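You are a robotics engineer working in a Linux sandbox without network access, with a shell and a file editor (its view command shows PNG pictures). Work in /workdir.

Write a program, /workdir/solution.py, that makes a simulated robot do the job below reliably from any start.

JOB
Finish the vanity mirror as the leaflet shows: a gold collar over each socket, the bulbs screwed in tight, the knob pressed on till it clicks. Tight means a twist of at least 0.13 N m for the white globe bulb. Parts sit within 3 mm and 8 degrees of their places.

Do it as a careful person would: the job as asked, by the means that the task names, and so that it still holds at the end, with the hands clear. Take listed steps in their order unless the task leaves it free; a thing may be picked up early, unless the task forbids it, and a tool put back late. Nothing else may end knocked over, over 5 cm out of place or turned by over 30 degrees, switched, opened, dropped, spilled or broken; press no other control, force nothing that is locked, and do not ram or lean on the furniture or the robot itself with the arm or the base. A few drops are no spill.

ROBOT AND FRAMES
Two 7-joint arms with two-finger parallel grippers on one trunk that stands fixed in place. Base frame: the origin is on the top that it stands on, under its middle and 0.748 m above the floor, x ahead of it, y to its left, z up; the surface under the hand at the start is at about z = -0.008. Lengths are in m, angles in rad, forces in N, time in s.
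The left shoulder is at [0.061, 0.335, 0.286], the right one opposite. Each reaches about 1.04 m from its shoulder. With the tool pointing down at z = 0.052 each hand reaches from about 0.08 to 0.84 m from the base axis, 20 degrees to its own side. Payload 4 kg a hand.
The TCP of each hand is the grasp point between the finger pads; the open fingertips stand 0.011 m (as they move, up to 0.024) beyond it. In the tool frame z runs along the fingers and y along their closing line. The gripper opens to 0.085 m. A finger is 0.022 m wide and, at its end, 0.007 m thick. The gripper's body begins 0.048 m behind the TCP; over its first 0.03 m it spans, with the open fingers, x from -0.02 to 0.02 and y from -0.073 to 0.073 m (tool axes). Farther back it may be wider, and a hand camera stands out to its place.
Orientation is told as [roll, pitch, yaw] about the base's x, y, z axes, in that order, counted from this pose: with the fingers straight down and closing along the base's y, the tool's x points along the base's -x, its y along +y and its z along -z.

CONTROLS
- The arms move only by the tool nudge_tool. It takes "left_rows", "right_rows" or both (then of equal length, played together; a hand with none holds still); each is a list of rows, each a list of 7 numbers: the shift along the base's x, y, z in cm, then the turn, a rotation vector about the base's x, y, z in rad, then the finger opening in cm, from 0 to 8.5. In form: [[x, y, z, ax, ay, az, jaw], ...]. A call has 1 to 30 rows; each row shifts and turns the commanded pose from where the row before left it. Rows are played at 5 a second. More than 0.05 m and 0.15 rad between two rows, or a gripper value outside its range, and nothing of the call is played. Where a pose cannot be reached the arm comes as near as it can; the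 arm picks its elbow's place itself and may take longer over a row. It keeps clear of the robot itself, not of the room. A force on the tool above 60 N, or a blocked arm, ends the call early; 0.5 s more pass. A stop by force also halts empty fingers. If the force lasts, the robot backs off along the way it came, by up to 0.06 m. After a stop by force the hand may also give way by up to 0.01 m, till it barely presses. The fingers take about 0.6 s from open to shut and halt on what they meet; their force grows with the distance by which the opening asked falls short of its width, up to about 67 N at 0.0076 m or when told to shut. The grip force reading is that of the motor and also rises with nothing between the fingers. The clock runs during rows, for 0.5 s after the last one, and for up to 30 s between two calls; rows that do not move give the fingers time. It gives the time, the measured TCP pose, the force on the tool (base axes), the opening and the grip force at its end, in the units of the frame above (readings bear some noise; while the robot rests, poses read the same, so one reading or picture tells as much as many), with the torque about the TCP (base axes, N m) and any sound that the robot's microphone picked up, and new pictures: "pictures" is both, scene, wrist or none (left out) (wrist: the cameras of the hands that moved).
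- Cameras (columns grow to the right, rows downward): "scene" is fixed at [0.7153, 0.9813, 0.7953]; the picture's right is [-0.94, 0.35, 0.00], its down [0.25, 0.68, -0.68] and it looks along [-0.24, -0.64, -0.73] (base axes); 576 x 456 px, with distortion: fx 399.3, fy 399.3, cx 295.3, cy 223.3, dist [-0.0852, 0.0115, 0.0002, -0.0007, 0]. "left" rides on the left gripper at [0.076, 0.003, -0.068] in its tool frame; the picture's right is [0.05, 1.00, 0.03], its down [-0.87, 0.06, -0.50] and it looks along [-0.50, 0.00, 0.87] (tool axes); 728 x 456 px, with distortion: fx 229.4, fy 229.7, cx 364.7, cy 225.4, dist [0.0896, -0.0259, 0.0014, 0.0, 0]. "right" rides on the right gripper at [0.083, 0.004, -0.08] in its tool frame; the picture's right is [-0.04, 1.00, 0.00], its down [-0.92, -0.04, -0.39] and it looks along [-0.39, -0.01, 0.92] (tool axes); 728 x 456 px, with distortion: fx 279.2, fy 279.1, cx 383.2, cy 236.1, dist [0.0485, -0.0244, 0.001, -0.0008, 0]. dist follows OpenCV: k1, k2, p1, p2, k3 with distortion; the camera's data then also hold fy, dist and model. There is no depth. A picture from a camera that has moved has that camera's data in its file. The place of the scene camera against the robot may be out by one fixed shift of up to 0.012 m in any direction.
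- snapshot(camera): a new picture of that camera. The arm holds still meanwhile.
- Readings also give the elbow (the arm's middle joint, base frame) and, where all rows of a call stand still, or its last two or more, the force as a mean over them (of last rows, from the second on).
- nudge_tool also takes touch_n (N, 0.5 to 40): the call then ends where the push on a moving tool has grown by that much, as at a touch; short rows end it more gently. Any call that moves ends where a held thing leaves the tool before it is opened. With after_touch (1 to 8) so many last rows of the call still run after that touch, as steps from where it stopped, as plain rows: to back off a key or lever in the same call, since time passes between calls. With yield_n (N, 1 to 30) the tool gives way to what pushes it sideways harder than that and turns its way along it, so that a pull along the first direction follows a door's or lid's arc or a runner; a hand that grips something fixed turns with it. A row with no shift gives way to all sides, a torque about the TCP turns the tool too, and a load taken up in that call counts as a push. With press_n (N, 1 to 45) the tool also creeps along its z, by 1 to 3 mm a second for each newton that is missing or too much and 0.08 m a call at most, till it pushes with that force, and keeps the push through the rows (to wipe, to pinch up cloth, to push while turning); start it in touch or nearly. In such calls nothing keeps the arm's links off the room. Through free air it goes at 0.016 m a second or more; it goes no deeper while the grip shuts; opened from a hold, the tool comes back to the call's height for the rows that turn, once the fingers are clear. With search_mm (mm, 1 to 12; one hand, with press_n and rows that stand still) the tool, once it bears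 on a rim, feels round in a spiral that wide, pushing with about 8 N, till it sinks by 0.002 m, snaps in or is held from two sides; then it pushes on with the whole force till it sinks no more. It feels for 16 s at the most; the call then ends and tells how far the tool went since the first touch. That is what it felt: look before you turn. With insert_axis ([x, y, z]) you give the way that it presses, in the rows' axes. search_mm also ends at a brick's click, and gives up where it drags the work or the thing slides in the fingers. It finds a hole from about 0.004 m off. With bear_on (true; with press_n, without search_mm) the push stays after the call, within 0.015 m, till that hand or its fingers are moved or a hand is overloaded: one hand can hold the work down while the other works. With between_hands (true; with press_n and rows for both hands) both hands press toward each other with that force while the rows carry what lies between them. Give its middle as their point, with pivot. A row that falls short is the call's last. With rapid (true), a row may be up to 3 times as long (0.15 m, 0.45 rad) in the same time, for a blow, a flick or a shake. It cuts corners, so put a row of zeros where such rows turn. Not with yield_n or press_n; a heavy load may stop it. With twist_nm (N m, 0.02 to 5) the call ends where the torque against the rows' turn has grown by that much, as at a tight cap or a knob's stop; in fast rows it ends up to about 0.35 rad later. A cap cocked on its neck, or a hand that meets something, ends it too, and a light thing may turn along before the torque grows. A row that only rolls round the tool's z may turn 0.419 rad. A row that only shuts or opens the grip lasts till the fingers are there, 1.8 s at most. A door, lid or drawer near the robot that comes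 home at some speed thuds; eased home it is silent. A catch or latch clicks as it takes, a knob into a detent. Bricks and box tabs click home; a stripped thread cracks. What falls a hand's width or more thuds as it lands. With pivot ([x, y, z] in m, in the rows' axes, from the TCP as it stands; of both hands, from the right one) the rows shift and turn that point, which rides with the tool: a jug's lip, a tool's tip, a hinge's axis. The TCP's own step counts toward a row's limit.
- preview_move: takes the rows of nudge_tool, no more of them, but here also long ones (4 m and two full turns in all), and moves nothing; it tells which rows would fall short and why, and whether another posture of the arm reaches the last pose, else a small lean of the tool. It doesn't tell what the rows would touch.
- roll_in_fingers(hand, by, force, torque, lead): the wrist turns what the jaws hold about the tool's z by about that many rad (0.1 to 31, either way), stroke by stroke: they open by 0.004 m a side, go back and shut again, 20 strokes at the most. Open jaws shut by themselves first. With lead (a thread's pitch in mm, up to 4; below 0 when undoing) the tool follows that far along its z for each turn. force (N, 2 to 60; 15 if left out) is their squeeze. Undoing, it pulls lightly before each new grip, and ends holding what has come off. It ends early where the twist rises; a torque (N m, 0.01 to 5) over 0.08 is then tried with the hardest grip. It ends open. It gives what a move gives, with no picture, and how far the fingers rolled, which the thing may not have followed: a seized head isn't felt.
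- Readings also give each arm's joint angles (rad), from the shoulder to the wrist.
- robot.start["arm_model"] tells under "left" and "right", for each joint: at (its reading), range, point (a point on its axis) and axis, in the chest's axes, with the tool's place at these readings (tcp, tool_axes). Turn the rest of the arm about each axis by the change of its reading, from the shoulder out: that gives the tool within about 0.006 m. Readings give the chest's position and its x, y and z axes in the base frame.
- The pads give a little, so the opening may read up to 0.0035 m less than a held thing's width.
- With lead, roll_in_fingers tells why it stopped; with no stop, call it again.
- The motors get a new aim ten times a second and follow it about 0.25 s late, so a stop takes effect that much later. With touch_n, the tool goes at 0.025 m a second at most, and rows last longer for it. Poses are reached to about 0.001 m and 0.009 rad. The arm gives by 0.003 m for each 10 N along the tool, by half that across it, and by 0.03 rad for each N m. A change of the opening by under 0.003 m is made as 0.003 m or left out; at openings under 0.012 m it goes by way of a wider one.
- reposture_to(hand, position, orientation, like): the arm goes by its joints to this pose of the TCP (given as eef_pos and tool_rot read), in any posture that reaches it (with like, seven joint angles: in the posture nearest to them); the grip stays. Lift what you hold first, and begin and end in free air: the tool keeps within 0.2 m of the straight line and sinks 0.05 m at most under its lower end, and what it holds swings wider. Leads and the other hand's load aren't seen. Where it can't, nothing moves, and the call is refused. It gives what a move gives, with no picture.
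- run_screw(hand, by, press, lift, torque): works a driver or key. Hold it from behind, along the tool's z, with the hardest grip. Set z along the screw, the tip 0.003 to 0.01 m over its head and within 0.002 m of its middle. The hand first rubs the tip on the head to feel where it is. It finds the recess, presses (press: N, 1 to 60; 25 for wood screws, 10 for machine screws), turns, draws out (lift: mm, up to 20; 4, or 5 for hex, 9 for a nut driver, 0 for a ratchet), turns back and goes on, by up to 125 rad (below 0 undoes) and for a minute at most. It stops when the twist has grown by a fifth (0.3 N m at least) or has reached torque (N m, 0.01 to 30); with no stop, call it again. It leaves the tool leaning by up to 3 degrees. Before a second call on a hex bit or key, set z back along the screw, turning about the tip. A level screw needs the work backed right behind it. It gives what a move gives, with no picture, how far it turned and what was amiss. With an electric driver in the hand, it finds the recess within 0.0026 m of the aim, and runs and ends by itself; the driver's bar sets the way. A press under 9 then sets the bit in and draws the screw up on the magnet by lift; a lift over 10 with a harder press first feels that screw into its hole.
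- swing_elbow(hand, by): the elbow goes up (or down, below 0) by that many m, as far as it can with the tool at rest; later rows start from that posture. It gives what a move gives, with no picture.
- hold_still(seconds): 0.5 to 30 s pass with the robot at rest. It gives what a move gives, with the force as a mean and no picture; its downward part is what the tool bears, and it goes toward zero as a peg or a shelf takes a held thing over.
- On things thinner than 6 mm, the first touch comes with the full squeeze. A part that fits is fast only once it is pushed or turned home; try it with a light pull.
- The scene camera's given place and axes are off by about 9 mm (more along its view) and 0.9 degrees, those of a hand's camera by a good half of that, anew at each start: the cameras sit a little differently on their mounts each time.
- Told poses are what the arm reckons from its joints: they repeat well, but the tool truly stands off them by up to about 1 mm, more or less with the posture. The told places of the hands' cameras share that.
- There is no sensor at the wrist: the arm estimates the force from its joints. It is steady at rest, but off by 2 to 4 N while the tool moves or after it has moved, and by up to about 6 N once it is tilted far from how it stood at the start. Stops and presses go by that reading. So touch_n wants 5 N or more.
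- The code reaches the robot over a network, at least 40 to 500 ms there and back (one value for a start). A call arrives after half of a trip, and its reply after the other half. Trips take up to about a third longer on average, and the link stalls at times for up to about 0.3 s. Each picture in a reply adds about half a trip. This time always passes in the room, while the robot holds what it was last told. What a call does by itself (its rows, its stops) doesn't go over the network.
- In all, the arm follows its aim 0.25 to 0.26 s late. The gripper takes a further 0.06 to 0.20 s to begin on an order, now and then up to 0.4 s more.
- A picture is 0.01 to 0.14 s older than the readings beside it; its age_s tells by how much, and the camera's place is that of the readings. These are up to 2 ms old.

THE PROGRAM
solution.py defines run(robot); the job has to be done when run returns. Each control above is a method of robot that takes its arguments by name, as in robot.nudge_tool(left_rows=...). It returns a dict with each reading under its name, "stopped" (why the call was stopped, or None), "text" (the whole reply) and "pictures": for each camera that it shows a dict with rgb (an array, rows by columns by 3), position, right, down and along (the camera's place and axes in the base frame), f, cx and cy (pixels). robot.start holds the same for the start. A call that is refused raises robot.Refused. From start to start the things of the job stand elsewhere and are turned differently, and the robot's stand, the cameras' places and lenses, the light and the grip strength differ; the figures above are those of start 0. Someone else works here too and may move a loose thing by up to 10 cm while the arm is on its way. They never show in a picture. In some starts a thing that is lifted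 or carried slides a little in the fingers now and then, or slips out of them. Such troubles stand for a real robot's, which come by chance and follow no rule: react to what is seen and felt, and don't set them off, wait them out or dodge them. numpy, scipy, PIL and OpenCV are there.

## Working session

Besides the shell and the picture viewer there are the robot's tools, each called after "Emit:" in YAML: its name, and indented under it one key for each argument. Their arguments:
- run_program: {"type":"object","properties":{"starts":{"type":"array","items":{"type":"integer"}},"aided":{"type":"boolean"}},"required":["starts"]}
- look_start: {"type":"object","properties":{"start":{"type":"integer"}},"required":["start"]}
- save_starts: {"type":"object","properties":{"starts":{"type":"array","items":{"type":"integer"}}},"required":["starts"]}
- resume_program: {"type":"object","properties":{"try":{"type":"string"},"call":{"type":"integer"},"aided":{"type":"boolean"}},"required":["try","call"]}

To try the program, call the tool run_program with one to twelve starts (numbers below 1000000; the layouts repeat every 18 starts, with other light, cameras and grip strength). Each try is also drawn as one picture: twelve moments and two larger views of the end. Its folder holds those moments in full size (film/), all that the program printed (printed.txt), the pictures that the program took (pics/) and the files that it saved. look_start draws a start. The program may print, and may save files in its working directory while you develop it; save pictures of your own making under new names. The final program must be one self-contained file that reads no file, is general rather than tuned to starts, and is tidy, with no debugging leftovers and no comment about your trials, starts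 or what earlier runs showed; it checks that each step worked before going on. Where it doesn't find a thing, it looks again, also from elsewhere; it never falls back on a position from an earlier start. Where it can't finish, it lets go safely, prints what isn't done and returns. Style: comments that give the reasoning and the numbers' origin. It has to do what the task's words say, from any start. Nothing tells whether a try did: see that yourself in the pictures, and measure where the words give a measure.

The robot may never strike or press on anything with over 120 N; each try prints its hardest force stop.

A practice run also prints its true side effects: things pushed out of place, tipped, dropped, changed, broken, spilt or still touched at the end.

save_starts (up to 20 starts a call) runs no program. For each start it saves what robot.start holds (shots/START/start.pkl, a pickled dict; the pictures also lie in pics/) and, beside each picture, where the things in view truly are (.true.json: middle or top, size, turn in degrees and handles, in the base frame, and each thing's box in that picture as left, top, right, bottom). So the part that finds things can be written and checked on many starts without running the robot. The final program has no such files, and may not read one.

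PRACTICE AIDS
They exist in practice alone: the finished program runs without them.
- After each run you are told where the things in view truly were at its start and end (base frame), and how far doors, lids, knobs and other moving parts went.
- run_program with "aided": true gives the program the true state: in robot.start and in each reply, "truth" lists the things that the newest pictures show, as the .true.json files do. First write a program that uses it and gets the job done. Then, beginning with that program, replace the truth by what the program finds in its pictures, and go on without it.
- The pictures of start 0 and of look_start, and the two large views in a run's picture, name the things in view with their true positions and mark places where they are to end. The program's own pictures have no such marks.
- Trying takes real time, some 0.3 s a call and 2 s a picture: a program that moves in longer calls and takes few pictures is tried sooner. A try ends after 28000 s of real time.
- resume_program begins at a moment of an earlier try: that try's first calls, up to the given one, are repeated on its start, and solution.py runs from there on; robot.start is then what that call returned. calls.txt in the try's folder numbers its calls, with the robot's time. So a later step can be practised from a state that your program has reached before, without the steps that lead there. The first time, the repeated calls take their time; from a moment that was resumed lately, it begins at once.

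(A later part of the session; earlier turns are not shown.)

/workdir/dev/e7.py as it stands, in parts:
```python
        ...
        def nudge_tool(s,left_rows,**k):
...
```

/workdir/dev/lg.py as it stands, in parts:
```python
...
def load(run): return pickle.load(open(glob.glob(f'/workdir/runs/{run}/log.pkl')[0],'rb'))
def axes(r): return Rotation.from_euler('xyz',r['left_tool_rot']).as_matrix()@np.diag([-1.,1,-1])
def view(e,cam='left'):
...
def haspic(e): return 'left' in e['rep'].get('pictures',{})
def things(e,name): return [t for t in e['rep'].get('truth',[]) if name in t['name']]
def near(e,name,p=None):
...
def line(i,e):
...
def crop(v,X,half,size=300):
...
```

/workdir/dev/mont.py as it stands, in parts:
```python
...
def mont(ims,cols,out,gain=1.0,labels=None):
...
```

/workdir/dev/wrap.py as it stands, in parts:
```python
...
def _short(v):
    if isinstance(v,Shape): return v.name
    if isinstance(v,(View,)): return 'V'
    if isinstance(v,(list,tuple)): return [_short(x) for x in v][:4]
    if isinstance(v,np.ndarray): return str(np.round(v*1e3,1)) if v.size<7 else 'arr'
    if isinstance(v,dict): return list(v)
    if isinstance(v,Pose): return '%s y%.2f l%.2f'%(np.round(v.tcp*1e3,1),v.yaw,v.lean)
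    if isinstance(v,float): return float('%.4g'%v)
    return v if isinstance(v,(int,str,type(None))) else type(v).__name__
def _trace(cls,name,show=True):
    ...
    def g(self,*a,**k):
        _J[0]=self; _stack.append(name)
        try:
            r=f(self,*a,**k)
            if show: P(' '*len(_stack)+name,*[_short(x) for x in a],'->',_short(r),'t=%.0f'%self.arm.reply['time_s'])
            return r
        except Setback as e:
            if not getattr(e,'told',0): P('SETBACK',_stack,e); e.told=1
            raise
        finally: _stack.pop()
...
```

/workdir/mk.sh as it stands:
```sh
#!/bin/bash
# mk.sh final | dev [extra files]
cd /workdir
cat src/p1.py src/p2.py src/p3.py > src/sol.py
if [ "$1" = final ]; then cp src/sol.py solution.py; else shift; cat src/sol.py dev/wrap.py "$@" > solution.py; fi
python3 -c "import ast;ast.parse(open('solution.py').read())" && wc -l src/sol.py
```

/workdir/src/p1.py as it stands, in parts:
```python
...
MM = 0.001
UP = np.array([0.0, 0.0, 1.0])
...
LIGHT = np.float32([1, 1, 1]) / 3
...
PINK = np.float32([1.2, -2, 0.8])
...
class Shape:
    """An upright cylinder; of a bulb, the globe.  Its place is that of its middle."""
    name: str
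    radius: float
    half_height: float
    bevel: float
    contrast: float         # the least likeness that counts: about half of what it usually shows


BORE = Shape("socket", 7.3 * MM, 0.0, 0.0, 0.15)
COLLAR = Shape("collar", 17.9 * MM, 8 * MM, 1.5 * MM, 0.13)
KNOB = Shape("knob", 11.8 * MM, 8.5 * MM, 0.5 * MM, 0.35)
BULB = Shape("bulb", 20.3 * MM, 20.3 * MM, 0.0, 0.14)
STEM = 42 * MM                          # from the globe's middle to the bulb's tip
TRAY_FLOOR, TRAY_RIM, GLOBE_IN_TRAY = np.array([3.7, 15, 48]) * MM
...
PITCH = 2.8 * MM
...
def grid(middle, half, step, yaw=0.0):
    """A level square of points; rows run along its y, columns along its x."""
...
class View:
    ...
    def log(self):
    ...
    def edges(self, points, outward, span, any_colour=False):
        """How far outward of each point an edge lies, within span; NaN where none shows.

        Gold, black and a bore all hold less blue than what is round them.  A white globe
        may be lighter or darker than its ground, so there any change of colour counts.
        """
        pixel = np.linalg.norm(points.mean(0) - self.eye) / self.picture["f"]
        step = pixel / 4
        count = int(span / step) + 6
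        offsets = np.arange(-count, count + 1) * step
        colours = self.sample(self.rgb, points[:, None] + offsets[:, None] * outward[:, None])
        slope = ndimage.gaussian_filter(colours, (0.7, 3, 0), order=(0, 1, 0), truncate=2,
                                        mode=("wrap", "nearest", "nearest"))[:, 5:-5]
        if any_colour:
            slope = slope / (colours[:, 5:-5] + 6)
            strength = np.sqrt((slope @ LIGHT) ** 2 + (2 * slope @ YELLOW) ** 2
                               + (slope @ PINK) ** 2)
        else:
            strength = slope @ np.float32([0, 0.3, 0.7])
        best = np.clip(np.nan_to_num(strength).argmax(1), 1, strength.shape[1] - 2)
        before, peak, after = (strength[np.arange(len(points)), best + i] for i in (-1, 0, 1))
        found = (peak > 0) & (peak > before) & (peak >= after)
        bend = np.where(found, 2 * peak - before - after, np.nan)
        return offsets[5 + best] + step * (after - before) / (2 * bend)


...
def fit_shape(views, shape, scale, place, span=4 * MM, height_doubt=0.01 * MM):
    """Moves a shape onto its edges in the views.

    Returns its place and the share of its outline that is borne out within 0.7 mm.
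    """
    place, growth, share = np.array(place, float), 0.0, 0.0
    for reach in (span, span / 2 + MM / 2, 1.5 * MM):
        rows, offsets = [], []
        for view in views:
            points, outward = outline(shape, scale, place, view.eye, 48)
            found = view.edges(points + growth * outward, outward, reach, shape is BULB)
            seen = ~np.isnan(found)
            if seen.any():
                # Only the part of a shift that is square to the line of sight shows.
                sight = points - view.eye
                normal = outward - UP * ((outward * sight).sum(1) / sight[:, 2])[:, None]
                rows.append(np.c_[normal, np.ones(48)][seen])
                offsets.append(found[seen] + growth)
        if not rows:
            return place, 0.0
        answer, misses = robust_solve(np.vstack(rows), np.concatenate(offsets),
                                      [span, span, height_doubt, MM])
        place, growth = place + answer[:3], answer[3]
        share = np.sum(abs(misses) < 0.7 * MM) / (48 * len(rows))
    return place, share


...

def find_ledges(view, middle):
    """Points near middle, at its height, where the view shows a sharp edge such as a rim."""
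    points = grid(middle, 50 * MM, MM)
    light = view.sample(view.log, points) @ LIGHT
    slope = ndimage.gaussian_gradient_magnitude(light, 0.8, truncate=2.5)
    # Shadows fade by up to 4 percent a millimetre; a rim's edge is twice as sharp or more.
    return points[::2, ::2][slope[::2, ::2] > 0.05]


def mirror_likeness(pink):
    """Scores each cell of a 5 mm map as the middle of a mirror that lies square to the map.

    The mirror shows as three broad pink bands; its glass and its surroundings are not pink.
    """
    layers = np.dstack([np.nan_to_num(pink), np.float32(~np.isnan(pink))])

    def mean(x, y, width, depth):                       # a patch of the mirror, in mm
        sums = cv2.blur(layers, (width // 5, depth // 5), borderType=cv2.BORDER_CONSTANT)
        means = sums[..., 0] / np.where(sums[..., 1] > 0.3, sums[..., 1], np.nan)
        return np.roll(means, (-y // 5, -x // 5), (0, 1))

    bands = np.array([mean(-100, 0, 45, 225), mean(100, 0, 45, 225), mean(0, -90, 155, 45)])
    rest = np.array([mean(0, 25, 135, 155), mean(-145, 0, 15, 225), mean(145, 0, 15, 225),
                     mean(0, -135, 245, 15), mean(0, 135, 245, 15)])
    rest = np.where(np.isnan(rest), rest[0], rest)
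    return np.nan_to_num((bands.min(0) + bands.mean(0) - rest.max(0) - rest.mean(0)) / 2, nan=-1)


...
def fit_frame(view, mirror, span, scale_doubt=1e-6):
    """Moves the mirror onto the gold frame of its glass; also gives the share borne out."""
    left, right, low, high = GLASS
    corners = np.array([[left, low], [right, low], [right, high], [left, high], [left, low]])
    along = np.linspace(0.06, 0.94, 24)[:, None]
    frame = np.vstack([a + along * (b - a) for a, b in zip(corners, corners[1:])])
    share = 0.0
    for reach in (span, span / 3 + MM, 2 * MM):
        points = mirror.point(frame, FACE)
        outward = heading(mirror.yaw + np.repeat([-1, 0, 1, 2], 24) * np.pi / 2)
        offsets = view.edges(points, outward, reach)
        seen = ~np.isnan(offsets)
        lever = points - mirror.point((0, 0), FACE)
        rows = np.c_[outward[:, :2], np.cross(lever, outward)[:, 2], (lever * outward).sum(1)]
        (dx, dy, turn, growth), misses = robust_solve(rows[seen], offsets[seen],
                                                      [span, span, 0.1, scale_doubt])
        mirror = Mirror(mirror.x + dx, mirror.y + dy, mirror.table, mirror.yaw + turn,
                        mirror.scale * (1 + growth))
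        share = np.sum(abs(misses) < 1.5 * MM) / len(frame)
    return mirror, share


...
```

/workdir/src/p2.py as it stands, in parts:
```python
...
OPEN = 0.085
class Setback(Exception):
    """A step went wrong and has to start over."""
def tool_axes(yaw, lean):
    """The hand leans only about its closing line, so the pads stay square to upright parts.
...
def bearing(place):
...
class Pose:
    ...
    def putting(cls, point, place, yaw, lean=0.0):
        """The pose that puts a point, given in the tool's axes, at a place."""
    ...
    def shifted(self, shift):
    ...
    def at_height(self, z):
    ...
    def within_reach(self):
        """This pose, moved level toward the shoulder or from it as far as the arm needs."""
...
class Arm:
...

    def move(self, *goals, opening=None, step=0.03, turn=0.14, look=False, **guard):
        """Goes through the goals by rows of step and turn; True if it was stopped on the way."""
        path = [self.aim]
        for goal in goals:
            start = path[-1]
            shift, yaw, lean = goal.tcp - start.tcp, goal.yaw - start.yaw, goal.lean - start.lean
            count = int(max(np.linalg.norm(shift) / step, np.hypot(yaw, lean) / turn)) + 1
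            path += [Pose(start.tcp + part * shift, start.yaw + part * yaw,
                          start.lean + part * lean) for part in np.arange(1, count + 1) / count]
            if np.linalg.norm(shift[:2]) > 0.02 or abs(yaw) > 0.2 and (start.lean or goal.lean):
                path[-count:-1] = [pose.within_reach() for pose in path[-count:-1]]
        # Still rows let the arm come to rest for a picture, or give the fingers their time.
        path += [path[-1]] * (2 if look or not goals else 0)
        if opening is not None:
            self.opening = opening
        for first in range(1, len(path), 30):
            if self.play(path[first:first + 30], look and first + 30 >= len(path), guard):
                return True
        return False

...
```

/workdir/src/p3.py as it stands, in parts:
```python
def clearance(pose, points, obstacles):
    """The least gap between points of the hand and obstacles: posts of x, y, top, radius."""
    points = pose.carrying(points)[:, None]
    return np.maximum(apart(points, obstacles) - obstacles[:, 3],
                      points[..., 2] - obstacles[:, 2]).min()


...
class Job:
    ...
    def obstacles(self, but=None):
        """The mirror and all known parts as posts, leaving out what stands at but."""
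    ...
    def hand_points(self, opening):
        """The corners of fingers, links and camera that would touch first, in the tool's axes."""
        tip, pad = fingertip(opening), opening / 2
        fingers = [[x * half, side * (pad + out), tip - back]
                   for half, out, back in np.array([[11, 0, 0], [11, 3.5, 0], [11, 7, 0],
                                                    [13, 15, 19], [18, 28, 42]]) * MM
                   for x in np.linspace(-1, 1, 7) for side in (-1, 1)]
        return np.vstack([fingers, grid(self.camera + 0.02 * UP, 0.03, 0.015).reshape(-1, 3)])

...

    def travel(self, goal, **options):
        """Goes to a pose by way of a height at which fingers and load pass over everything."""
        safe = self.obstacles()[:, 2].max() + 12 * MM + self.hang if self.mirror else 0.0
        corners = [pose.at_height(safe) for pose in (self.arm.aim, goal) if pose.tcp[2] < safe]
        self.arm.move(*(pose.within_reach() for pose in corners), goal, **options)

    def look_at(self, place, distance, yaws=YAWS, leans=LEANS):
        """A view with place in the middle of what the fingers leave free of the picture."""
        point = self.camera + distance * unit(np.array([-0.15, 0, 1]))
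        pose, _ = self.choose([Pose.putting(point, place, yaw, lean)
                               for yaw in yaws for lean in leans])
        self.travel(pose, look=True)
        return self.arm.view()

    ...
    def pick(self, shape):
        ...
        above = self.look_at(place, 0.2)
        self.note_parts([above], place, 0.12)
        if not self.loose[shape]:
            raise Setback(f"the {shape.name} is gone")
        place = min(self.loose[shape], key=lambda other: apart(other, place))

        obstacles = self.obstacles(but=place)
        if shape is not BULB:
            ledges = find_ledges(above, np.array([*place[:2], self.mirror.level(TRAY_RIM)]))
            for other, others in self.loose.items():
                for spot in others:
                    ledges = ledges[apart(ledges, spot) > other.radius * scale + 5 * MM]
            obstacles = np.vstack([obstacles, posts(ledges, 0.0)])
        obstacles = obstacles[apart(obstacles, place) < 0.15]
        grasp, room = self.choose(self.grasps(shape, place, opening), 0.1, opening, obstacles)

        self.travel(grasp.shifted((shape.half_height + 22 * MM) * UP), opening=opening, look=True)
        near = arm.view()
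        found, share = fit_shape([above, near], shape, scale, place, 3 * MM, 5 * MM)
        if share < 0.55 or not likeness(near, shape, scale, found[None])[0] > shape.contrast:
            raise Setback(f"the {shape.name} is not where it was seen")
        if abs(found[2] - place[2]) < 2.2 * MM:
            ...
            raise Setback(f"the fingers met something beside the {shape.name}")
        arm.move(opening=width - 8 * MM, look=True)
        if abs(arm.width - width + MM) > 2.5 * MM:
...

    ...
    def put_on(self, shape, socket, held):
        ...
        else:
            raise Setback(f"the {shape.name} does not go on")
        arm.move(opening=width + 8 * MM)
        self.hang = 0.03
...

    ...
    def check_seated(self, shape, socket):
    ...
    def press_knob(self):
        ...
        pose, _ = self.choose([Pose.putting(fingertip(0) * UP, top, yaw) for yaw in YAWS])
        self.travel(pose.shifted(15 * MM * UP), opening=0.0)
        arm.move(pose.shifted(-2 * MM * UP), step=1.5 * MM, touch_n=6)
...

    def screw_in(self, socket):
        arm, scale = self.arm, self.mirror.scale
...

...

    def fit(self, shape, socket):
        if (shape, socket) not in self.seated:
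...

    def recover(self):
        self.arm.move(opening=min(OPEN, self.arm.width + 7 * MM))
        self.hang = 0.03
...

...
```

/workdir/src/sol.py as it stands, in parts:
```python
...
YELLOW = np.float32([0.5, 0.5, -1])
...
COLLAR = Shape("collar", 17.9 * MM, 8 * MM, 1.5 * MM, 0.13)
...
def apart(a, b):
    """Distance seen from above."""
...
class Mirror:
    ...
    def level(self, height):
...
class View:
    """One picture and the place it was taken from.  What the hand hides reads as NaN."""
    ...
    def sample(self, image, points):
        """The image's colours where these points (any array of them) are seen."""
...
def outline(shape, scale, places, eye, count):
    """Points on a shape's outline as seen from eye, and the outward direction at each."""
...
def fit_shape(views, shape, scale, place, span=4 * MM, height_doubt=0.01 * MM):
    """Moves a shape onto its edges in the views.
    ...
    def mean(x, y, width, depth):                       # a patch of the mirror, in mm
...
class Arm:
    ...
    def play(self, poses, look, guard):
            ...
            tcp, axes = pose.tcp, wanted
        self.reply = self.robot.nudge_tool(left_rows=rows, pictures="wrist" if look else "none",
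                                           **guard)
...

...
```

```bash
cd /workdir/dev; python3 - <<'E'
from lg import *
L=load('011_start2')
print(L[9]['mirror'],L[9]['mount']*1e3,things(L[9],'mirror'),near(L[9],'collar'),near(L[10],'gold'),near(L[17],'gold'),sep='\n')
for st in [0,1,4,7,9,12]:
    D=pickle.load(open(f'../runs/005_start{st}/log.pkl','rb')); m,c=pickle.load(open(f'new{st}.pkl','rb')); r=dict(D)['held gold bulb collar']
    print(st,round(m.scale*35.8,1),r['left_gripper_width'],r['left_gripper_force'],[t['size'] for t in r['truth'] if 'gold' in t['name']][0])
ims=[]
for i in (9,10,15,17,24):
    v=view(L[i]); ims.append(crop(v,near(L[i],'gold')['centre'],.04,360)[0])
mont(ims,5,'../v/a.png',1.4)
for i in range(135,196):
    e=L[i]; s=''
    if haspic(e) and i>150:
        b=near(e,'globe'); m=near(e,'pink'); s=f"{b['centre']} tilt {b['tilt']} yaw {b['yaw']} M {m and m['yaw']}"
    if i<147 or i>185 or s: print(line(i,e),s)
E
```

```text
(np.float64(0.5392871747289681), np.float64(0.4676202172828358), np.float64(-0.0014161566871115224), np.float64(3.9689528203712885), np.float64(1.0119615095090362))
[ -0.7   0.2   3.   -5.1   0.2 -10.2]
[{'name': 'pink vanity mirror', 'centre': [0.538, 0.468, 0.022], 'size': [0.263, 0.242, 0.046], 'yaw': -133.0, 'tilt': 0, 'foot_top_z': [-0.001, 0.045]}]
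{'name': 'gold bulb collar', 'centre': [0.61, 0.646, 0.011], 'size': [0.036, 0.036, 0.016], 'yaw': 122.0, 'tilt': 0, 'foot_top_z': [0.003, 0.019]}
{'name': 'gold bulb collar', 'centre': [0.586, 0.695, 0.011], 'size': [0.036, 0.036, 0.016], 'yaw': 105.0, 'tilt': 0, 'foot_top_z': [0.003, 0.019]}
{'name': 'gold bulb collar', 'centre': [0.61, 0.647, 0.011], 'size': [0.036, 0.036, 0.016], 'yaw': 121.0, 'tilt': 0, 'foot_top_z': [0.003, 0.019]}
0 35.2 0.0352 24.5 [0.035, 0.035, 0.016]
1 34.8 0.0359 23.9 [0.035, 0.035, 0.016]
4 37.1 0.0372 31.0 [0.037, 0.037, 0.017]
7 33.8 0.0336 14.8 [0.034, 0.034, 0.015]
9 38.1 0.0377 31.1 [0.038, 0.038, 0.017]
12 34.0 0.0335 21.8 [0.034, 0.034, 0.015]
135 travel [470.6 530.4  84.8] y2.880 F[ 0.9  2.3 -1.7] T0.06 w0.0 g36   
136 press_knob [471.4 531.1  72.1] y2.880 F[ 0.5 -0.5 -0.7] T0.10 w0.0 g35 STOP  
137 press_knob [471.4 531.2  72. ] y2.880 F[ 0.6 -0.6  2.9] T0.05 w0.0 g36   
138 press_knob [471.5 531.2  72. ] y2.880 F[-0.8  0.2  6.2] T0.04 w0.0 g35   
139 press_knob [471.6 531.2  71.9] y2.880 F[-2.  -0.4 10.3] T0.05 w0.0 g35   
140 press_knob [471.6 531.2  71.8] y2.880 F[-3.3 -2.2 14.6] T0.05 w0.0 g34   
141 press_knob [471.6 531.2  71.7] y2.880 F[-4.2 -1.4 18.3] T0.04 w0.0 g36   
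142 press_knob [471.6 531.2  71.7] y2.880 F[-5.5 -1.9 22.2] T0.04 w0.0 g35   
143 press_knob [471.5 531.1  71.5] y2.880 F[-6.5 -2.2 26.2] T0.04 w0.0 g35   
144 press_knob [471.3 531.   70.5] y2.880 F[-8.  -3.8 30.4] T0.01 w0.0 g34  snap 
145 press_knob [470.1 530.1  82.9] y2.880 F[ 0.   1.1 -0.5] T-0.19 w0.0 g36   
146 travel [363.  327.2 170.7] y2.880 F[-0.6  2.5  0.1] T-0.14 w0.0 g36   
151 travel [545.2 601.7 142.1] y2.442 F[ 0.8  0.5 -0.8] T-0.15 w40.0 g34   [0.544, 0.602, 0.121] tilt 0 yaw -2.0 M -133.0
155 check_seated [546.7 602.2 140.8] y2.442 F[ 0.2  0.1 -0.9] T-0.13 w48.8 g0   [0.546, 0.602, 0.069] tilt 0 yaw -2.0 M -133.0
159 screw_in [546.4 601.9  87.5] y1.046 F[-1.4  0.1  1.7] T0.01 w40.0 g22   [0.546, 0.602, 0.067] tilt 0 yaw 60.0 M -133.0
163 screw_in [546.2 602.1  85.6] y1.045 F[-0.5  0.4  1.9] T-0.02 w39.6 g21   [0.545, 0.602, 0.065] tilt 0 yaw 122.0 M -133.0
167 screw_in [545.8 602.   83.6] y2.810 F[-0.8 -0.3  0.8] T-0.11 w40.0 g22   [0.545, 0.602, 0.063] tilt 0 yaw -75.0 M -133.0
173 screw_in [547.3 602.8  82.2] y-1.036 F[-1.5 -1.2 10.4] T0.04 w40.0 g44   [0.546, 0.603, 0.062] tilt 0 yaw -133.0 M -133.0
175 screw_in [547.1 602.9  81.8] y-2.044 F[-3.  -1.5 10.1] T-0.03 w40.0 g43   [0.546, 0.603, 0.062] tilt 0 yaw 170.0 M -133.0
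177 screw_in [547.3 603.2  81.3] y-3.042 F[-0.1 -1.4  9. ] T0.01 w40.0 g43   [0.547, 0.603, 0.062] tilt 0 yaw 112.0 M -133.0
179 screw_in [547.3 603.4  80.8] y2.234 F[ 0.6 -0.3  8.7] T-0.10 w40.0 g44   [0.547, 0.603, 0.061] tilt 0 yaw 55.0 M -133.0
181 screw_in [547.6 603.4  80.3] y1.237 F[ 0.3 -0.8  7.5] T0.01 w40.0 g43   [0.547, 0.603, 0.061] tilt 0 yaw -2.0 M -133.0
186 screw_in [546.4 604.2  83.1] y-0.044 F[-3.5 -3.5 15.8] T-0.05 w40.0 g44   
187 screw_in [546.5 604.6  83. ] y-0.334 F[-0.4  0.  -0.7] T-0.13 w40.0 g44 STOP  
188 screw_in [546.6 604.6  82.9] y-0.337 F[-2.   0.4 17. ] T0.14 w40.0 g44   
189 screw_in [546.6 604.6  82.9] y-0.359 F[-3.1  0.  15.5] T0.10 w40.0 g44   
190 screw_in [546.6 604.6  82.9] y-0.380 F[-2.4 -0.8 16.8] T0.11 w40.0 g44   
191 screw_in [546.6 604.6  82.9] y-0.400 F[-2.1  0.3 17.2] T0.12 w40.0 g44   
192 screw_in [546.3 604.2  82.9] y-0.386 F[-0.7  3.8  1.6] T-0.19 w40.0 g44   
193 screw_in [545.6 602.7  81.7] y-0.386 F[-0.6  0.4 -2.4] T0.01 w51.6 g0   
194 screw_in [545.7 603.2 131.7] y-0.386 F[-1.8  1.1 -2.1] T-0.05 w51.6 g0   [0.547, 0.604, 0.061] tilt 0 yaw -22.0 M -133.0
195 travel [392.8 228.  171.6] y-0.867 F[-0.9  1.5 -1.6] T-0.06 w51.6 g0   [0.363, 0.263, 0.036] tilt 0 yaw -49.0 M -133.0
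```

View /workdir/v/a.png

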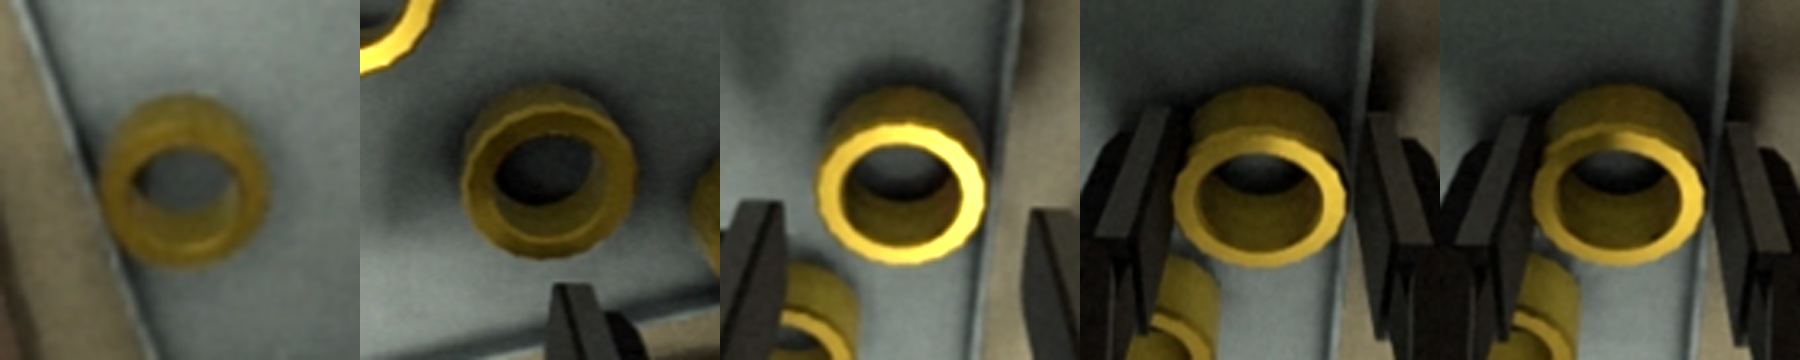

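```bash
cd /workdir/dev; python3 - <<'E'
from lg import *
L=load('011_start2')
tot=0
for i in range(196,len(L)):
    e=L[i]; s=''
    if e['stack'][-1]!='screw_in': tot=0; continue
    r=e['rep']; 
    if r['left_gripper_force']>5:
        d=sum(x[5] for x in e['args']['left_rows'])
        if r['stopped']: d=(r['left_tool_rot'][2]-L[i-1]['rep']['left_tool_rot'][2]+np.pi)%(2*np.pi)-np.pi
        tot-=d
    if haspic(e):
        b=near(e,'globe'); m=near(e,'pink'); s=f"{b['foot_top_z']} tilt {b['tilt']} yaw {b['yaw']} M {m and m['yaw']}"
    if any(L[j]['rep']['stopped'] for j in range(i-4,min(i+2,len(L)))) or L[i-7]['rep']['stopped']: print('%.2f'%tot,line(i,e).replace('screw_in',''),s)
E
tail -32 ../runs/011_start2/dbg.txt | head -6 | cut -c1-150
```

```text
15.83 226  [610.7 546.   83. ] y-2.177 F[-2.9 -0.6 13.4] T-0.13 w40.0 g43   [0.03, 0.094] tilt 0 yaw -86.0 M -133.0
15.96 227  [610.7 546.1  83. ] y-2.309 F[0.3 0.2 0.1] T0.08 w40.0 g43 STOP  
15.97 228  [610.8 546.2  82.9] y-2.309 F[-4.3 -2.4 15.4] T-0.07 w40.0 g43   
15.99 229  [611.  546.2  82.9] y-2.332 F[-4.1 -2.4 14.1] T0.05 w40.0 g43   
16.01 230  [611.2 546.3  82.9] y-2.354 F[-3.7 -2.2 12.9] T-0.06 w40.0 g43   
16.03 231  [611.2 546.3  82.9] y-2.372 F[-3.  -0.6 14.2] T-0.01 w40.0 g43   
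16.01 234  [609.5 546.7 131.6] y-2.354 F[ 0.3  0.4 -1.1] T-0.10 w51.6 g0   [0.03, 0.094] tilt 0 yaw -96.0 M -133.0
13.83 260  [674.5 487.   83.6] y-0.300 F[-5.3 -0.8 13.1] T-0.21 w39.6 g45   
13.89 261  [674.8 487.4  83.8] y-0.358 F[-0.6  1.1  0.1] T-0.01 w39.6 g44 STOP  
13.90 262  [674.7 487.4  83.7] y-0.366 F[-3.4 -1.5 12.9] T0.07 w39.6 g44   
13.92 263  [674.7 487.4  83.7] y-0.384 F[-3.7 -2.3 13.9] T0.04 w39.6 g44   
13.94 264  [674.7 487.5  83.7] y-0.408 F[-2.8 -2.3 12.8] T-0.08 w39.6 g45   
13.96 265  [674.9 487.5  83.7] y-0.426 F[-4.2 -0.2 13.6] T-0.17 w39.6 g45   
13.94 268  [673.5 487.2 132.8] y-0.409 F[ 0.1  0.  -1.1] T-0.06 w50.8 g0   [0.031, 0.094] tilt 0 yaw -120.0 M -133.0
18.83 309  [409.  455.7  83.4] y-0.206 F[-3.7 -3.5 23.3] T-0.01 w38.9 g44   
19.21 310  [408.9 455.1  83.3] y-0.586 F[-1.2 -0.3  0.2] T-0.12 w38.9 g44 STOP  
19.21 311  [409.8 455.9  83.2] y-0.586 F[-7.3 -4.5 27.8] T-0.20 w38.9 g45   
19.23 312  [410.2 456.2  83.4] y-0.592 F[-3.7 -3.8 26.6] T0.18 w38.9 g44   
19.25 313  [410.3 456.2  83.4] y-0.601 F[-5.2 -3.6 25.8] T0.52 w38.9 g45   
19.27 314  [410.6 457.1  83.4] y-0.609 F[-4.5 -3.3 26.4] T0.76 w38.9 g44   
19.25 317  [409.8 457.  131.3] y-0.623 F[ 0.1  0.8 -2.1] T-0.15 w51.2 g0   [0.029, 0.092] tilt 0 yaw 130.0 M -134.0
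18.83 358  [473.1 398.2  83.5] y-0.391 F[-3.9  1.7 22.5] T-0.02 w38.4 g45   
19.21 359  [473.3 398.1  83.4] y-0.772 F[-1.  -0.2 -0.3] T0.01 w38.4 g44 STOP  
19.21 360  [473.3 398.1  83.3] y-0.766 F[-7.9 -1.4 24.3] T-0.15 w38.4 g44   
19.23 361  [473.4 398.2  83.3] y-0.775 F[-6.5 -1.3 24.6] T0.24 w38.4 g44   
19.25 362  [473.4 398.2  83.3] y-0.777 F[-4.4 -2.  24.3] T0.68 w38.4 g44   
19.27 363  [474.2 398.7  83.1] y-0.791 F[-2.8 -1.5 22.4] T0.98 w39.6 g45   
19.25 366  [472.8 397.7 131.4] y-0.810 F[ 0.1  1.4 -0.5] T-0.13 w50.8 g0   [0.029, 0.092] tilt 0 yaw 54.0 M -135.0
         ~~~~^^^^^^^^^^^^^^^
  File "solution.py", line 929, in run
    Job(robot).finish()
    ~~~~~~~~~~~~~~~~~^^
  File "solution.py", line 967, in g
    r=f(self,*a,**k)
```

```bash
cd /workdir/dev; cat > t6.py <<'E'
from lg import *
import sol
from t1 import mkview as mk
MODE=['blue']
def edges(self, points, outward, span, any_colour=False):
    pixel = np.linalg.norm(points.mean(0) - self.eye) / self.picture["f"]
    step = pixel / 4
    count = int(span / step) + 6
    offsets = np.arange(-count, count + 1) * step
    colours = self.sample(self.rgb, points[:, None] + offsets[:, None] * outward[:, None])
    f=lambda o:ndimage.gaussian_filter(colours, (0.7, 3, 0), order=(0, o, 0), truncate=2,mode=("wrap", "nearest", "nearest"))[:, 5:-5]
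    slope=f(1)
    if MODE[0]=='blue': strength = slope @ np.float32([0, 0.3, 0.7])
    if MODE[0]=='b': strength = slope @ np.float32([0, 0, 1])
    if MODE[0]=='logy': strength = -(slope/(f(0)+6))@YELLOW
    if MODE[0]=='logy40': strength = -(slope/(f(0)+40))@YELLOW
    if MODE[0]=='liny': strength = -slope@YELLOW
    if MODE[0]=='frac':
        c=f(0)+6; S=c.sum(-1); strength=(slope[...,2]*S-c[...,2]*slope.sum(-1))/S**2
    best = np.clip(np.nan_to_num(strength).argmax(1), 1, strength.shape[1] - 2)
    before, peak, after = (strength[np.arange(len(points)), best + i] for i in (-1, 0, 1))
    found = (peak > 0) & (peak > before) & (peak >= after)
    bend = np.where(found, 2 * peak - before - after, np.nan)
    return offsets[5 + best] + step * (after - before) / (2 * bend)
View.edges=edges
cases=[]
for st in [0,1,7,9,12]:
    D=dict(pickle.load(open(f'../runs/005_start{st}/log.pkl','rb'))); m,c=pickle.load(open(f'new{st}.pkl','rb'))
    V=[mk(D[t+' gold bulb collar'],c) for t in('high','hover')]; V=[View(v.picture,c,v.hand) for v in V]
    t=np.array(min([t['centre'] for t in D['hover gold bulb collar']['truth'] if 'gold' in t['name']],key=lambda p:apart(p,V[1].hand[0]))); t[2]=m.level(.0117)
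    cases.append((V,m.scale,t))
L=load('011_start2')
for i in range(14,125):
    if L[i]['stack'][-2:]==['pick','travel'] and i%2:
        m=Mirror(*L[i]['mirror']); t=np.array(near(L[i],'gold')['centre']); t[2]=m.level(.0117); cases.append(([view(L[i-1]),view(L[i])],m.scale,t))
for mode in ['blue','b','logy','logy40','liny','frac']:
    MODE[0]=mode; R=[]
    for V,k,t in cases[:9]:
        a,sa=fit_shape(V[:1],COLLAR,k,t); b,sb=fit_shape(V[1:],COLLAR,k,t); c,sc=fit_shape(V,COLLAR,k,t,.003,.005)
        P,O=outline(COLLAR,k,b,V[1].eye,48); e=V[1].edges(P,O,.002)*1e3
        R.append([sa,sb,*((b-a)@V[1].hand[1])[:2]*1e3,(c-t)[2]*1e3,np.nanmedian(e),np.nanstd(e)])
    R=np.array(R); np.set_printoptions(precision=2); print(mode,'mean',R.mean(0),'std',R.std(0),'minshare',R[:,1].min().round(2))
E
python3 t6.py
```

```text
blue mean [ 0.79  0.66  1.06 -0.07  0.6   0.32  0.74] std [0.08 0.21 1.49 0.54 1.15 0.43 0.31] minshare 0.31
b mean [0.82 0.7  0.34 0.07 0.57 0.38 0.65] std [0.06 0.2  1.05 0.38 1.06 0.69 0.21] minshare 0.38
logy mean [ 0.87  0.89 -0.33  0.11  1.1  -0.03  0.37] std [0.08 0.05 0.3  0.23 0.54 0.62 0.12] minshare 0.81
logy40 mean [ 0.88  0.91 -0.39  0.07  1.3  -0.02  0.3 ] std [0.08 0.05 0.3  0.22 0.29 0.43 0.09] minshare 0.85
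liny mean [ 0.92  0.94 -0.26 -0.03  1.24 -0.16  0.28] std [0.07 0.05 0.23 0.21 0.36 0.06 0.09] minshare 0.88
frac mean [ 0.88  0.9  -0.37  0.08  1.23  0.13  0.37] std [0.07 0.05 0.28 0.22 0.36 0.55 0.11] minshare 0.83
```

```bash
cd /workdir && cat > dev/ed.py <<'E'
class F:
    def __init__(s,p): s.p='/workdir/src/'+p; s.s=open(s.p).read()
    def r(s,a,b):
        assert s.s.count(a)==1,(s.s.count(a),a); s.s=s.s.replace(a,b); return s
    def between(s,a,b,new):
        assert s.s.count(a)==1,(s.s.count(a),a); i=s.s.index(a); j=len(s.s) if b is None else s.s.index(b,i); s.s=s.s[:i]+new+s.s[j:]; return s
    def w(s): open(s.p,'w').write(s.s)
E
cd dev && python3 - <<'E'
from ed import F
f=F('p1.py')
f.r('''    contrast: float ''','''    edge: np.ndarray        # the colour that grows outward across its outline; None for any
    contrast: float ''')
f.r("0.0, 0.0, 0.15)","0.0, 0.0, LIGHT - YELLOW / 3, 0.15)").r("17.9 * MM, 8 * MM, 1.5 * MM, 0.13)","17.8 * MM, 8 * MM, 1.0 * MM, -YELLOW, 0.13)").r("0.5 * MM, 0.35)","0.5 * MM, LIGHT, 0.35)").r("20.3 * MM, 0.0, 0.14)","20.3 * MM, 0.0, None, 0.14)")
f.between('    def edges(','        pixel = np','''    def edges(self, points, outward, span, colour):
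        """How far outward of each point, within span, the colour grows fastest; else NaN.

        With no colour any change counts: a white globe may be lighter or darker than its ground.
        """
''')
f.r("if any_colour:","if colour is None:").r("slope @ np.float32([0, 0.3, 0.7])","slope @ colour").r("reach, shape is BULB)","reach, shape.edge)").r("view.edges(points, outward, reach)","view.edges(points, outward, reach, PINK - YELLOW)")
f.between('def find_ledges','def mirror_likeness','''def find_ledges(view, middle, parts, scale):
    """Points round middle, at its height, with a sharp edge that is no part's: a tray's rim."""
    points = grid(middle, 50 * MM, MM)
    light = view.sample(view.log, points) @ LIGHT
    slope = ndimage.gaussian_gradient_magnitude(light, 0.8, truncate=2.5)
    # Shadows fade by up to 4 percent a millimetre; a rim's edge is about twice as sharp.
    ledges = points[::2, ::2][slope[::2, ::2] > 0.05]
    for shape, place in parts:
        for z in place[2] + np.array([-1, 0, 1]) * shape.half_height * scale:
            passing = view.eye + (ledges - view.eye) * (view.eye[2] - z) / (view.eye - middle)[2]
            ledges = ledges[apart(passing, place) > shape.radius * scale + 2.5 * MM]
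    return ledges


''').w()
f=F('p2.py')
f.between('    def move(',None,'''    def send(self, rows, look=False, **guard):
        rows = [[float(value) for value in (*row, self.opening * 100)] for row in rows]
        self.reply = self.robot.nudge_tool(left_rows=rows, pictures="wrist" if look else "none",
                                           **guard)

    def grip(self, opening, look=False):
        self.opening = min(opening, OPEN)
        self.send(np.zeros((2, 6)), look)

    def take_stock(self):
        """Corrects the tracked command, at rest in free air; readings scatter 0.4 mm about it."""
        error = Rotation.from_matrix(self.axes @ self.aim_axes.T).as_rotvec()
        self.aim = self.aim.shifted(0.4 * (self.tcp - self.aim.tcp))
        self.aim_axes = Rotation.from_rotvec(0.4 * error).as_matrix() @ self.aim_axes

    def move(self, *goals, step=0.03, turn=0.14, look=False, **guard):
        """Goes through the goals by rows of step and turn; True if the guard stopped it."""
        path = [self.aim]
        for goal in goals:
            start = path[-1]
            shift, yaw, lean = goal.tcp - start.tcp, goal.yaw - start.yaw, goal.lean - start.lean
            count = int(max(np.linalg.norm(shift) / step, np.hypot(yaw, lean) / turn)) + 1
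            between = [Pose(start.tcp + part * shift, start.yaw + part * yaw,
                            start.lean + part * lean) for part in np.arange(1, count) / count]
            path += [pose.within_reach() for pose in between] + [goal]
        if look:
            path += [path[-1]] * 2      # the arm has to be at rest for the picture
        while path:
            poses, path = path[:30], path[30:]
            if self.play(poses, look and not path, guard):
                return True
        return False

    def play(self, poses, look, guard):
        rows, tcp, axes = [], self.aim.tcp, self.aim_axes
        for pose in poses:
            wanted = tool_axes(pose.yaw, pose.lean)
            turn = Rotation.from_matrix(wanted @ axes.T).as_rotvec()
            rows.append([*(pose.tcp - tcp) * 100, *turn])
            tcp, axes = pose.tcp, wanted
        self.send(rows, look, **guard)
        if self.reply["stopped"] is None and apart(self.tcp, tcp) < 0.01:
            self.aim, self.aim_axes = poses[-1], axes
            return False
        # After a stop the robot takes the pose that it has got to as the command.
        nearest = min(poses, key=lambda pose: abs(tool_axes(pose.yaw, pose.lean) - self.axes).sum())
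        self.aim, self.aim_axes = replace(nearest, tcp=self.tcp), self.axes
        if not guard:
            raise Setback("the arm was stopped on its way")
        return True
''').w()
f=F('p3.py')
f.r("obstacles[:, 2]).min()","obstacles[:, 2]).min(initial=1.0)")
f.between('    def travel(','    def look_at','''    def travel(self, goal, look=False):
        """Goes to a pose by way of a height at which fingers and load pass over everything."""
        safe = self.obstacles()[:, 2].max() + 12 * MM + self.hang if self.mirror else 0.0
        corners = [pose.at_height(safe) for pose in (self.arm.aim, goal) if pose.tcp[2] < safe]
        self.arm.move(*(pose.within_reach() for pose in corners), goal, look=look)
        self.arm.take_stock()

''')
f.r("[[11, 0, 0], [11, 3.5, 0], [11, 7, 0],\n","[[11, -1, 0], [11, 2, 0], [11, 5, 0], [11, 7, 0],\n")
f.between('            ledges = find_ledges','            obstacles = np.vstack','''            parts = [(other, spot) for other, spots in self.loose.items() for spot in spots]
            ledges = find_ledges(above, np.array([*place[:2], self.mirror.level(TRAY_RIM)]),
                                 parts, scale)
''')
f.r("        self.travel(grasp.shifted((shape.half_height + 22 * MM) * UP), opening=opening, look=True)","        arm.opening = opening\n        self.travel(grasp.shifted((shape.half_height + 22 * MM) * UP), look=True)")
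f.r("arm.move(opening=width - 8 * MM, look=True)","arm.grip(width - 8 * MM, look=True)").r("arm.move(opening=width + 8 * MM)","arm.grip(width + 8 * MM)")
f.r("self.travel(pose.shifted(15 * MM * UP), opening=0.0)","arm.grip(0.0)\n        self.travel(pose.shifted(15 * MM * UP))")
f.r("self.arm.move(opening=min(OPEN, self.arm.width + 7 * MM))","self.arm.grip(self.arm.width + 7 * MM)")
f.between('    def screw_in','    def fit(','''    def bear_down(self, force):
        """Presses on what the hand holds or touches; arm and pads give 1 mm for 2 to 3 N."""
        for _ in range(4):
            missing = force - self.arm.push
            if missing < 3:
                break
            self.arm.move(self.arm.aim.shifted(-missing / 2.8 * MM * UP), step=3 * MM)

    def turn_in(self, angle, rate, **options):
        """Turns the held bulb clockwise, following its thread down."""
        aim = self.arm.aim
        sink = angle / (2 * np.pi) * PITCH * self.mirror.scale
        return self.arm.move(replace(aim, yaw=aim.yaw - angle).shifted(-sink * UP), turn=rate,
                             **options)

    def screw_in(self, socket):
        arm, scale = self.arm, self.mirror.scale
        width = 2 * BULB.radius * scale
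        globe = self.check_seated(BULB, socket)
        pose = Pose.putting(10 * MM * UP, globe, bearing(globe) - 0.7)
        arm.opening = width + 10 * MM
        arm.move(pose.at_height(arm.aim.tcp[2]))
        arm.take_stock()
        arm.move(pose, step=4 * MM, touch_n=8)
        for stroke in range(4):
            arm.grip(width - 6 * MM)
            self.turn_in(18.6 / 4, 0.4)
            arm.grip(width + 10 * MM)
            arm.move(replace(arm.aim, yaw=pose.yaw), turn=0.4)
        arm.grip(0.0)
        level = arm.aim.tcp[2]
        for _ in range(8):
            self.bear_down(24)
            if self.turn_in(0.4, 0.015, twist_nm=0.3, look=True):
                self.bear_down(24)
                for _ in range(5):
                    self.turn_in(0.012, 0.015)
                    if arm.twist > 0.4:
                        arm.move(replace(arm.aim, yaw=arm.aim.yaw + 0.02))
                        arm.move(arm.aim.at_height(arm.tcp[2]), step=3 * MM)
                        arm.grip(width + 10 * MM)
                        arm.move(arm.aim.shifted(0.05 * UP), look=True)
                        return
        arm.move(arm.aim.at_height(level), step=3 * MM)
        raise Setback("the bulb does not get tight")

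''').w()
E
cd ..; sed -i "s/    if isinstance(v,(list,tuple)): return/    if isinstance(v,list) and v and isinstance(v[0],Pose): return '..'\n    if isinstance(v,(list,tuple)): return/; s/            if show: P/            if show and 'look_at' not in _stack: P/" dev/wrap.py; ./mk.sh dev
```

```text
949 src/sol.py
```

Emit:
run_program:
  starts: [2,5,8]
  aided: true

```text
start 2: the program crashed; ended at 0 s after 0 calls; force stops 0; side effects: none; picture: runs/012_start2/film.png
truly, at the start (base frame, m): pink vanity mirror middle [0.538, 0.468, 0.022], turned -133.0 degrees; gold bulb collar middle [0.595, 0.751, 0.011], turned 81.0 degrees; gold bulb collar middle [0.659, 0.712, 0.011], turned -93.0 degrees; gold bulb collar middle [0.723, 0.647, 0.011], turned -41.0 degrees; gold bulb collar middle [0.556, 0.7, 0.011], turned 103.0 degrees; gold bulb collar middle [0.61, 0.646, 0.011], turned 122.0 degrees; gold bulb collar middle [0.685, 0.604, 0.011], turned 121.0 degrees; white globe bulb middle [0.28, 0.416, 0.036], turned 127.0 degrees; white globe bulb middle [0.342, 0.366, 0.036], turned -130.0 degrees; white globe bulb middle [0.405, 0.315, 0.036], turned 28.0 degrees; white globe bulb middle [0.238, 0.365, 0.036], turned -40.0 degrees; white globe bulb middle [0.301, 0.314, 0.036], turned -128.0 degrees; white globe bulb middle [0.363, 0.263, 0.036], turned -49.0 degrees; black dimmer knob middle [0.527, 0.753, 0.011], turned -62.0 degrees; purple pyjama t-shirt middle [0.272, 0.079, 0.029], its own corners (two of the hem, then the upper outer ends) [[0.306, -0.027, 0.005], [0.168, 0.05, 0.005], [0.219, 0.047, 0.018], [0.35, 0.057, 0.004]], the middle of its top edge [0.223, 0.141, 0.004], 22% lying open; blue collar tray middle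 [0.617, 0.693, 0.005], turned -126.0 degrees
truly, at the end (base frame, m): pink vanity mirror middle [0.538, 0.468, 0.022], turned -133.0 degrees; gold bulb collar middle [0.595, 0.751, 0.011], turned 81.0 degrees; gold bulb collar middle [0.659, 0.712, 0.011], turned -93.0 degrees; gold bulb collar middle [0.723, 0.647, 0.011], turned -41.0 degrees; gold bulb collar middle [0.556, 0.7, 0.011], turned 103.0 degrees; gold bulb collar middle [0.61, 0.646, 0.011], turned 122.0 degrees; gold bulb collar middle [0.685, 0.604, 0.011], turned 121.0 degrees; white globe bulb middle [0.28, 0.416, 0.036], turned 127.0 degrees; white globe bulb middle [0.342, 0.366, 0.036], turned -130.0 degrees; white globe bulb middle [0.405, 0.315, 0.036], turned 28.0 degrees; white globe bulb middle [0.238, 0.365, 0.036], turned -40.0 degrees; white globe bulb middle [0.301, 0.314, 0.036], turned -128.0 degrees; white globe bulb middle [0.363, 0.263, 0.036], turned -49.0 degrees; black dimmer knob middle [0.527, 0.753, 0.011], turned -62.0 degrees; purple pyjama t-shirt middle [0.272, 0.079, 0.029], its own corners (two of the hem, then the upper outer ends) [[0.306, -0.027, 0.005], [0.168, 0.05, 0.005], [0.219, 0.047, 0.018], [0.35, 0.057, 0.004]], the middle of its top edge [0.223, 0.141, 0.004], 22% lying open; blue collar tray middle [0.617, 0.693, 0.005], turned -126.0 degrees
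Traceback (most recent call last):
  File "solution.py", line 1000, in run
    try: _run(_Robot(robot))
         ~~~~^^^^^^^^^^^^^^^
  File "solution.py", line 949, in run
    Job(robot).finish()
    ~~~^^^^^^^
  File "solution.py", line 583, in __init__
    self.loose = {COLLAR: [], KNOB: [], BULB: []}       # where parts were last seen
                 ^^^^^^^^^^^^^^^^^^^^^^^^^^^^^^^^
  File "<string>", line 27, in __hash__
TypeError: unhashable type: 'numpy.ndarray'

start 5: the program crashed; ended at 0 s after 0 calls; force stops 0; side effects: none; picture: runs/012_start5/film.png
truly, at the start (base frame, m): pink vanity mirror middle [0.596, 0.449, 0.014], turned -136.0 degrees; gold bulb collar middle [0.696, 0.702, 0.003], turned -84.0 degrees; gold bulb collar middle [0.753, 0.663, 0.003], turned 134.0 degrees; gold bulb collar middle [0.804, 0.572, 0.003], turned 93.0 degrees; gold bulb collar middle [0.655, 0.668, 0.003], turned 42.0 degrees; gold bulb collar middle [0.728, 0.605, 0.003], turned 15.0 degrees; gold bulb collar middle [0.746, 0.547, 0.003], turned -142.0 degrees; white globe bulb middle [0.393, 0.377, 0.027], turned 37.0 degrees; white globe bulb middle [0.434, 0.31, 0.027], turned -168.0 degrees; white globe bulb middle [0.476, 0.243, 0.027], turned 117.0 degrees; white globe bulb middle [0.338, 0.342, 0.027], turned 150.0 degrees; white globe bulb middle [0.379, 0.276, 0.027], turned -23.0 degrees; white globe bulb middle [0.421, 0.209, 0.027], turned 32.0 degrees; black dimmer knob middle [0.636, 0.721, 0.003], turned -176.0 degrees; blue collar tray middle [0.715, 0.651, -0.003], turned -141.0 degrees; purple pyjama t-shirt middle [0.3, 0.081, 0.021], its own corners (two of the hem, then the upper outer ends) [[0.323, -0.028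, -0.003], [0.194, 0.064, -0.003], [0.244, 0.056, 0.01], [0.376, 0.05, -0.004]], the middle of its top edge [0.259, 0.148, -0.003], 21% lying open
truly, at the end (base frame, m): pink vanity mirror middle [0.596, 0.449, 0.014], turned -136.0 degrees; gold bulb collar middle [0.696, 0.702, 0.003], turned -84.0 degrees; gold bulb collar middle [0.753, 0.663, 0.003], turned 134.0 degrees; gold bulb collar middle [0.804, 0.572, 0.003], turned 93.0 degrees; gold bulb collar middle [0.655, 0.668, 0.003], turned 42.0 degrees; gold bulb collar middle [0.728, 0.605, 0.003], turned 15.0 degrees; gold bulb collar middle [0.746, 0.547, 0.003], turned -142.0 degrees; white globe bulb middle [0.393, 0.377, 0.027], turned 37.0 degrees; white globe bulb middle [0.434, 0.31, 0.027], turned -168.0 degrees; white globe bulb middle [0.476, 0.243, 0.027], turned 117.0 degrees; white globe bulb middle [0.338, 0.342, 0.027], turned 150.0 degrees; white globe bulb middle [0.379, 0.276, 0.027], turned -23.0 degrees; white globe bulb middle [0.421, 0.209, 0.027], turned 32.0 degrees; black dimmer knob middle [0.636, 0.721, 0.003], turned -176.0 degrees; blue collar tray middle [0.715, 0.651, -0.003], turned -141.0 degrees; purple pyjama t-shirt middle [0.3, 0.081, 0.021], its own corners (two of the hem, then the upper outer ends) [[0.323, -0.028, -0.003], [0.194, 0.064, -0.003], [0.244, 0.056, 0.01], [0.376, 0.05, -0.004]], the middle of its top edge [0.259, 0.148, -0.003], 21% lying open
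Traceback (most recent call last):
  File "solution.py", line 1000, in run
    try: _run(_Robot(robot))
         ~~~~^^^^^^^^^^^^^^^
  File "solution.py", line 949, in run
    Job(robot).finish()
    ~~~^^^^^^^
  File "solution.py", line 583, in __init__
    self.loose = {COLLAR: [], KNOB: [], BULB: []}       # where parts were last seen
                 ^^^^^^^^^^^^^^^^^^^^^^^^^^^^^^^^
  File "<string>", line 27, in __hash__
TypeError: unhashable type: 'numpy.ndarray'

start 8: the program crashed; ended at 0 s after 0 calls; force stops 0; side effects: none; picture: runs/012_start8/film.png
truly, at the start (base frame, m): pink vanity mirror middle [0.562, 0.433, 0.018], turned -136.0 degrees; gold bulb collar middle [0.646, 0.688, 0.007], turned -152.0 degrees; gold bulb collar middle [0.71, 0.645, 0.007], turned 138.0 degrees; gold bulb collar middle [0.752, 0.596, 0.007], turned 133.0 degrees; gold bulb collar middle [0.623, 0.645, 0.007], turned 52.0 degrees; gold bulb collar middle [0.653, 0.603, 0.007], turned -43.0 degrees; gold bulb collar middle [0.704, 0.578, 0.007], turned 39.0 degrees; white globe bulb middle [0.32, 0.411, 0.032], turned -138.0 degrees; white globe bulb middle [0.378, 0.353, 0.032], turned -24.0 degrees; white globe bulb middle [0.435, 0.295, 0.032], turned 116.0 degrees; white globe bulb middle [0.272, 0.363, 0.032], turned 92.0 degrees; white globe bulb middle [0.33, 0.305, 0.032], turned -14.0 degrees; white globe bulb middle [0.388, 0.247, 0.032], turned -156.0 degrees; black dimmer knob middle [0.556, 0.733, 0.007], turned 163.0 degrees; blue collar tray middle [0.654, 0.655, 0.001], turned -130.0 degrees; grey bulb tray middle [0.354, 0.329, 0.006], turned -135.0 degrees
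truly, at the end (base frame, m): pink vanity mirror middle [0.562, 0.433, 0.018], turned -136.0 degrees; gold bulb collar middle [0.646, 0.688, 0.007], turned -152.0 degrees; gold bulb collar middle [0.71, 0.645, 0.007], turned 138.0 degrees; gold bulb collar middle [0.752, 0.596, 0.007], turned 133.0 degrees; gold bulb collar middle [0.623, 0.645, 0.007], turned 52.0 degrees; gold bulb collar middle [0.653, 0.603, 0.007], turned -43.0 degrees; gold bulb collar middle [0.704, 0.578, 0.007], turned 39.0 degrees; white globe bulb middle [0.32, 0.411, 0.032], turned -138.0 degrees; white globe bulb middle [0.378, 0.353, 0.032], turned -24.0 degrees; white globe bulb middle [0.435, 0.295, 0.032], turned 116.0 degrees; white globe bulb middle [0.272, 0.363, 0.032], turned 92.0 degrees; white globe bulb middle [0.33, 0.305, 0.032], turned -14.0 degrees; white globe bulb middle [0.388, 0.247, 0.032], turned -156.0 degrees; black dimmer knob middle [0.556, 0.733, 0.007], turned 163.0 degrees; blue collar tray middle [0.654, 0.655, 0.001], turned -130.0 degrees; grey bulb tray middle [0.354, 0.329, 0.006], turned -135.0 degrees
Traceback (most recent call last):
  File "solution.py", line 1000, in run
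    try: _run(_Robot(robot))
         ~~~~^^^^^^^^^^^^^^^
  File "solution.py", line 949, in run
    Job(robot).finish()
    ~~~^^^^^^^
  File "solution.py", line 583, in __init__
    self.loose = {COLLAR: [], KNOB: [], BULB: []}       # where parts were last seen
                 ^^^^^^^^^^^^^^^^^^^^^^^^^^^^^^^^
  File "<string>", line 27, in __hash__
TypeError: unhashable type: 'numpy.ndarray'
```

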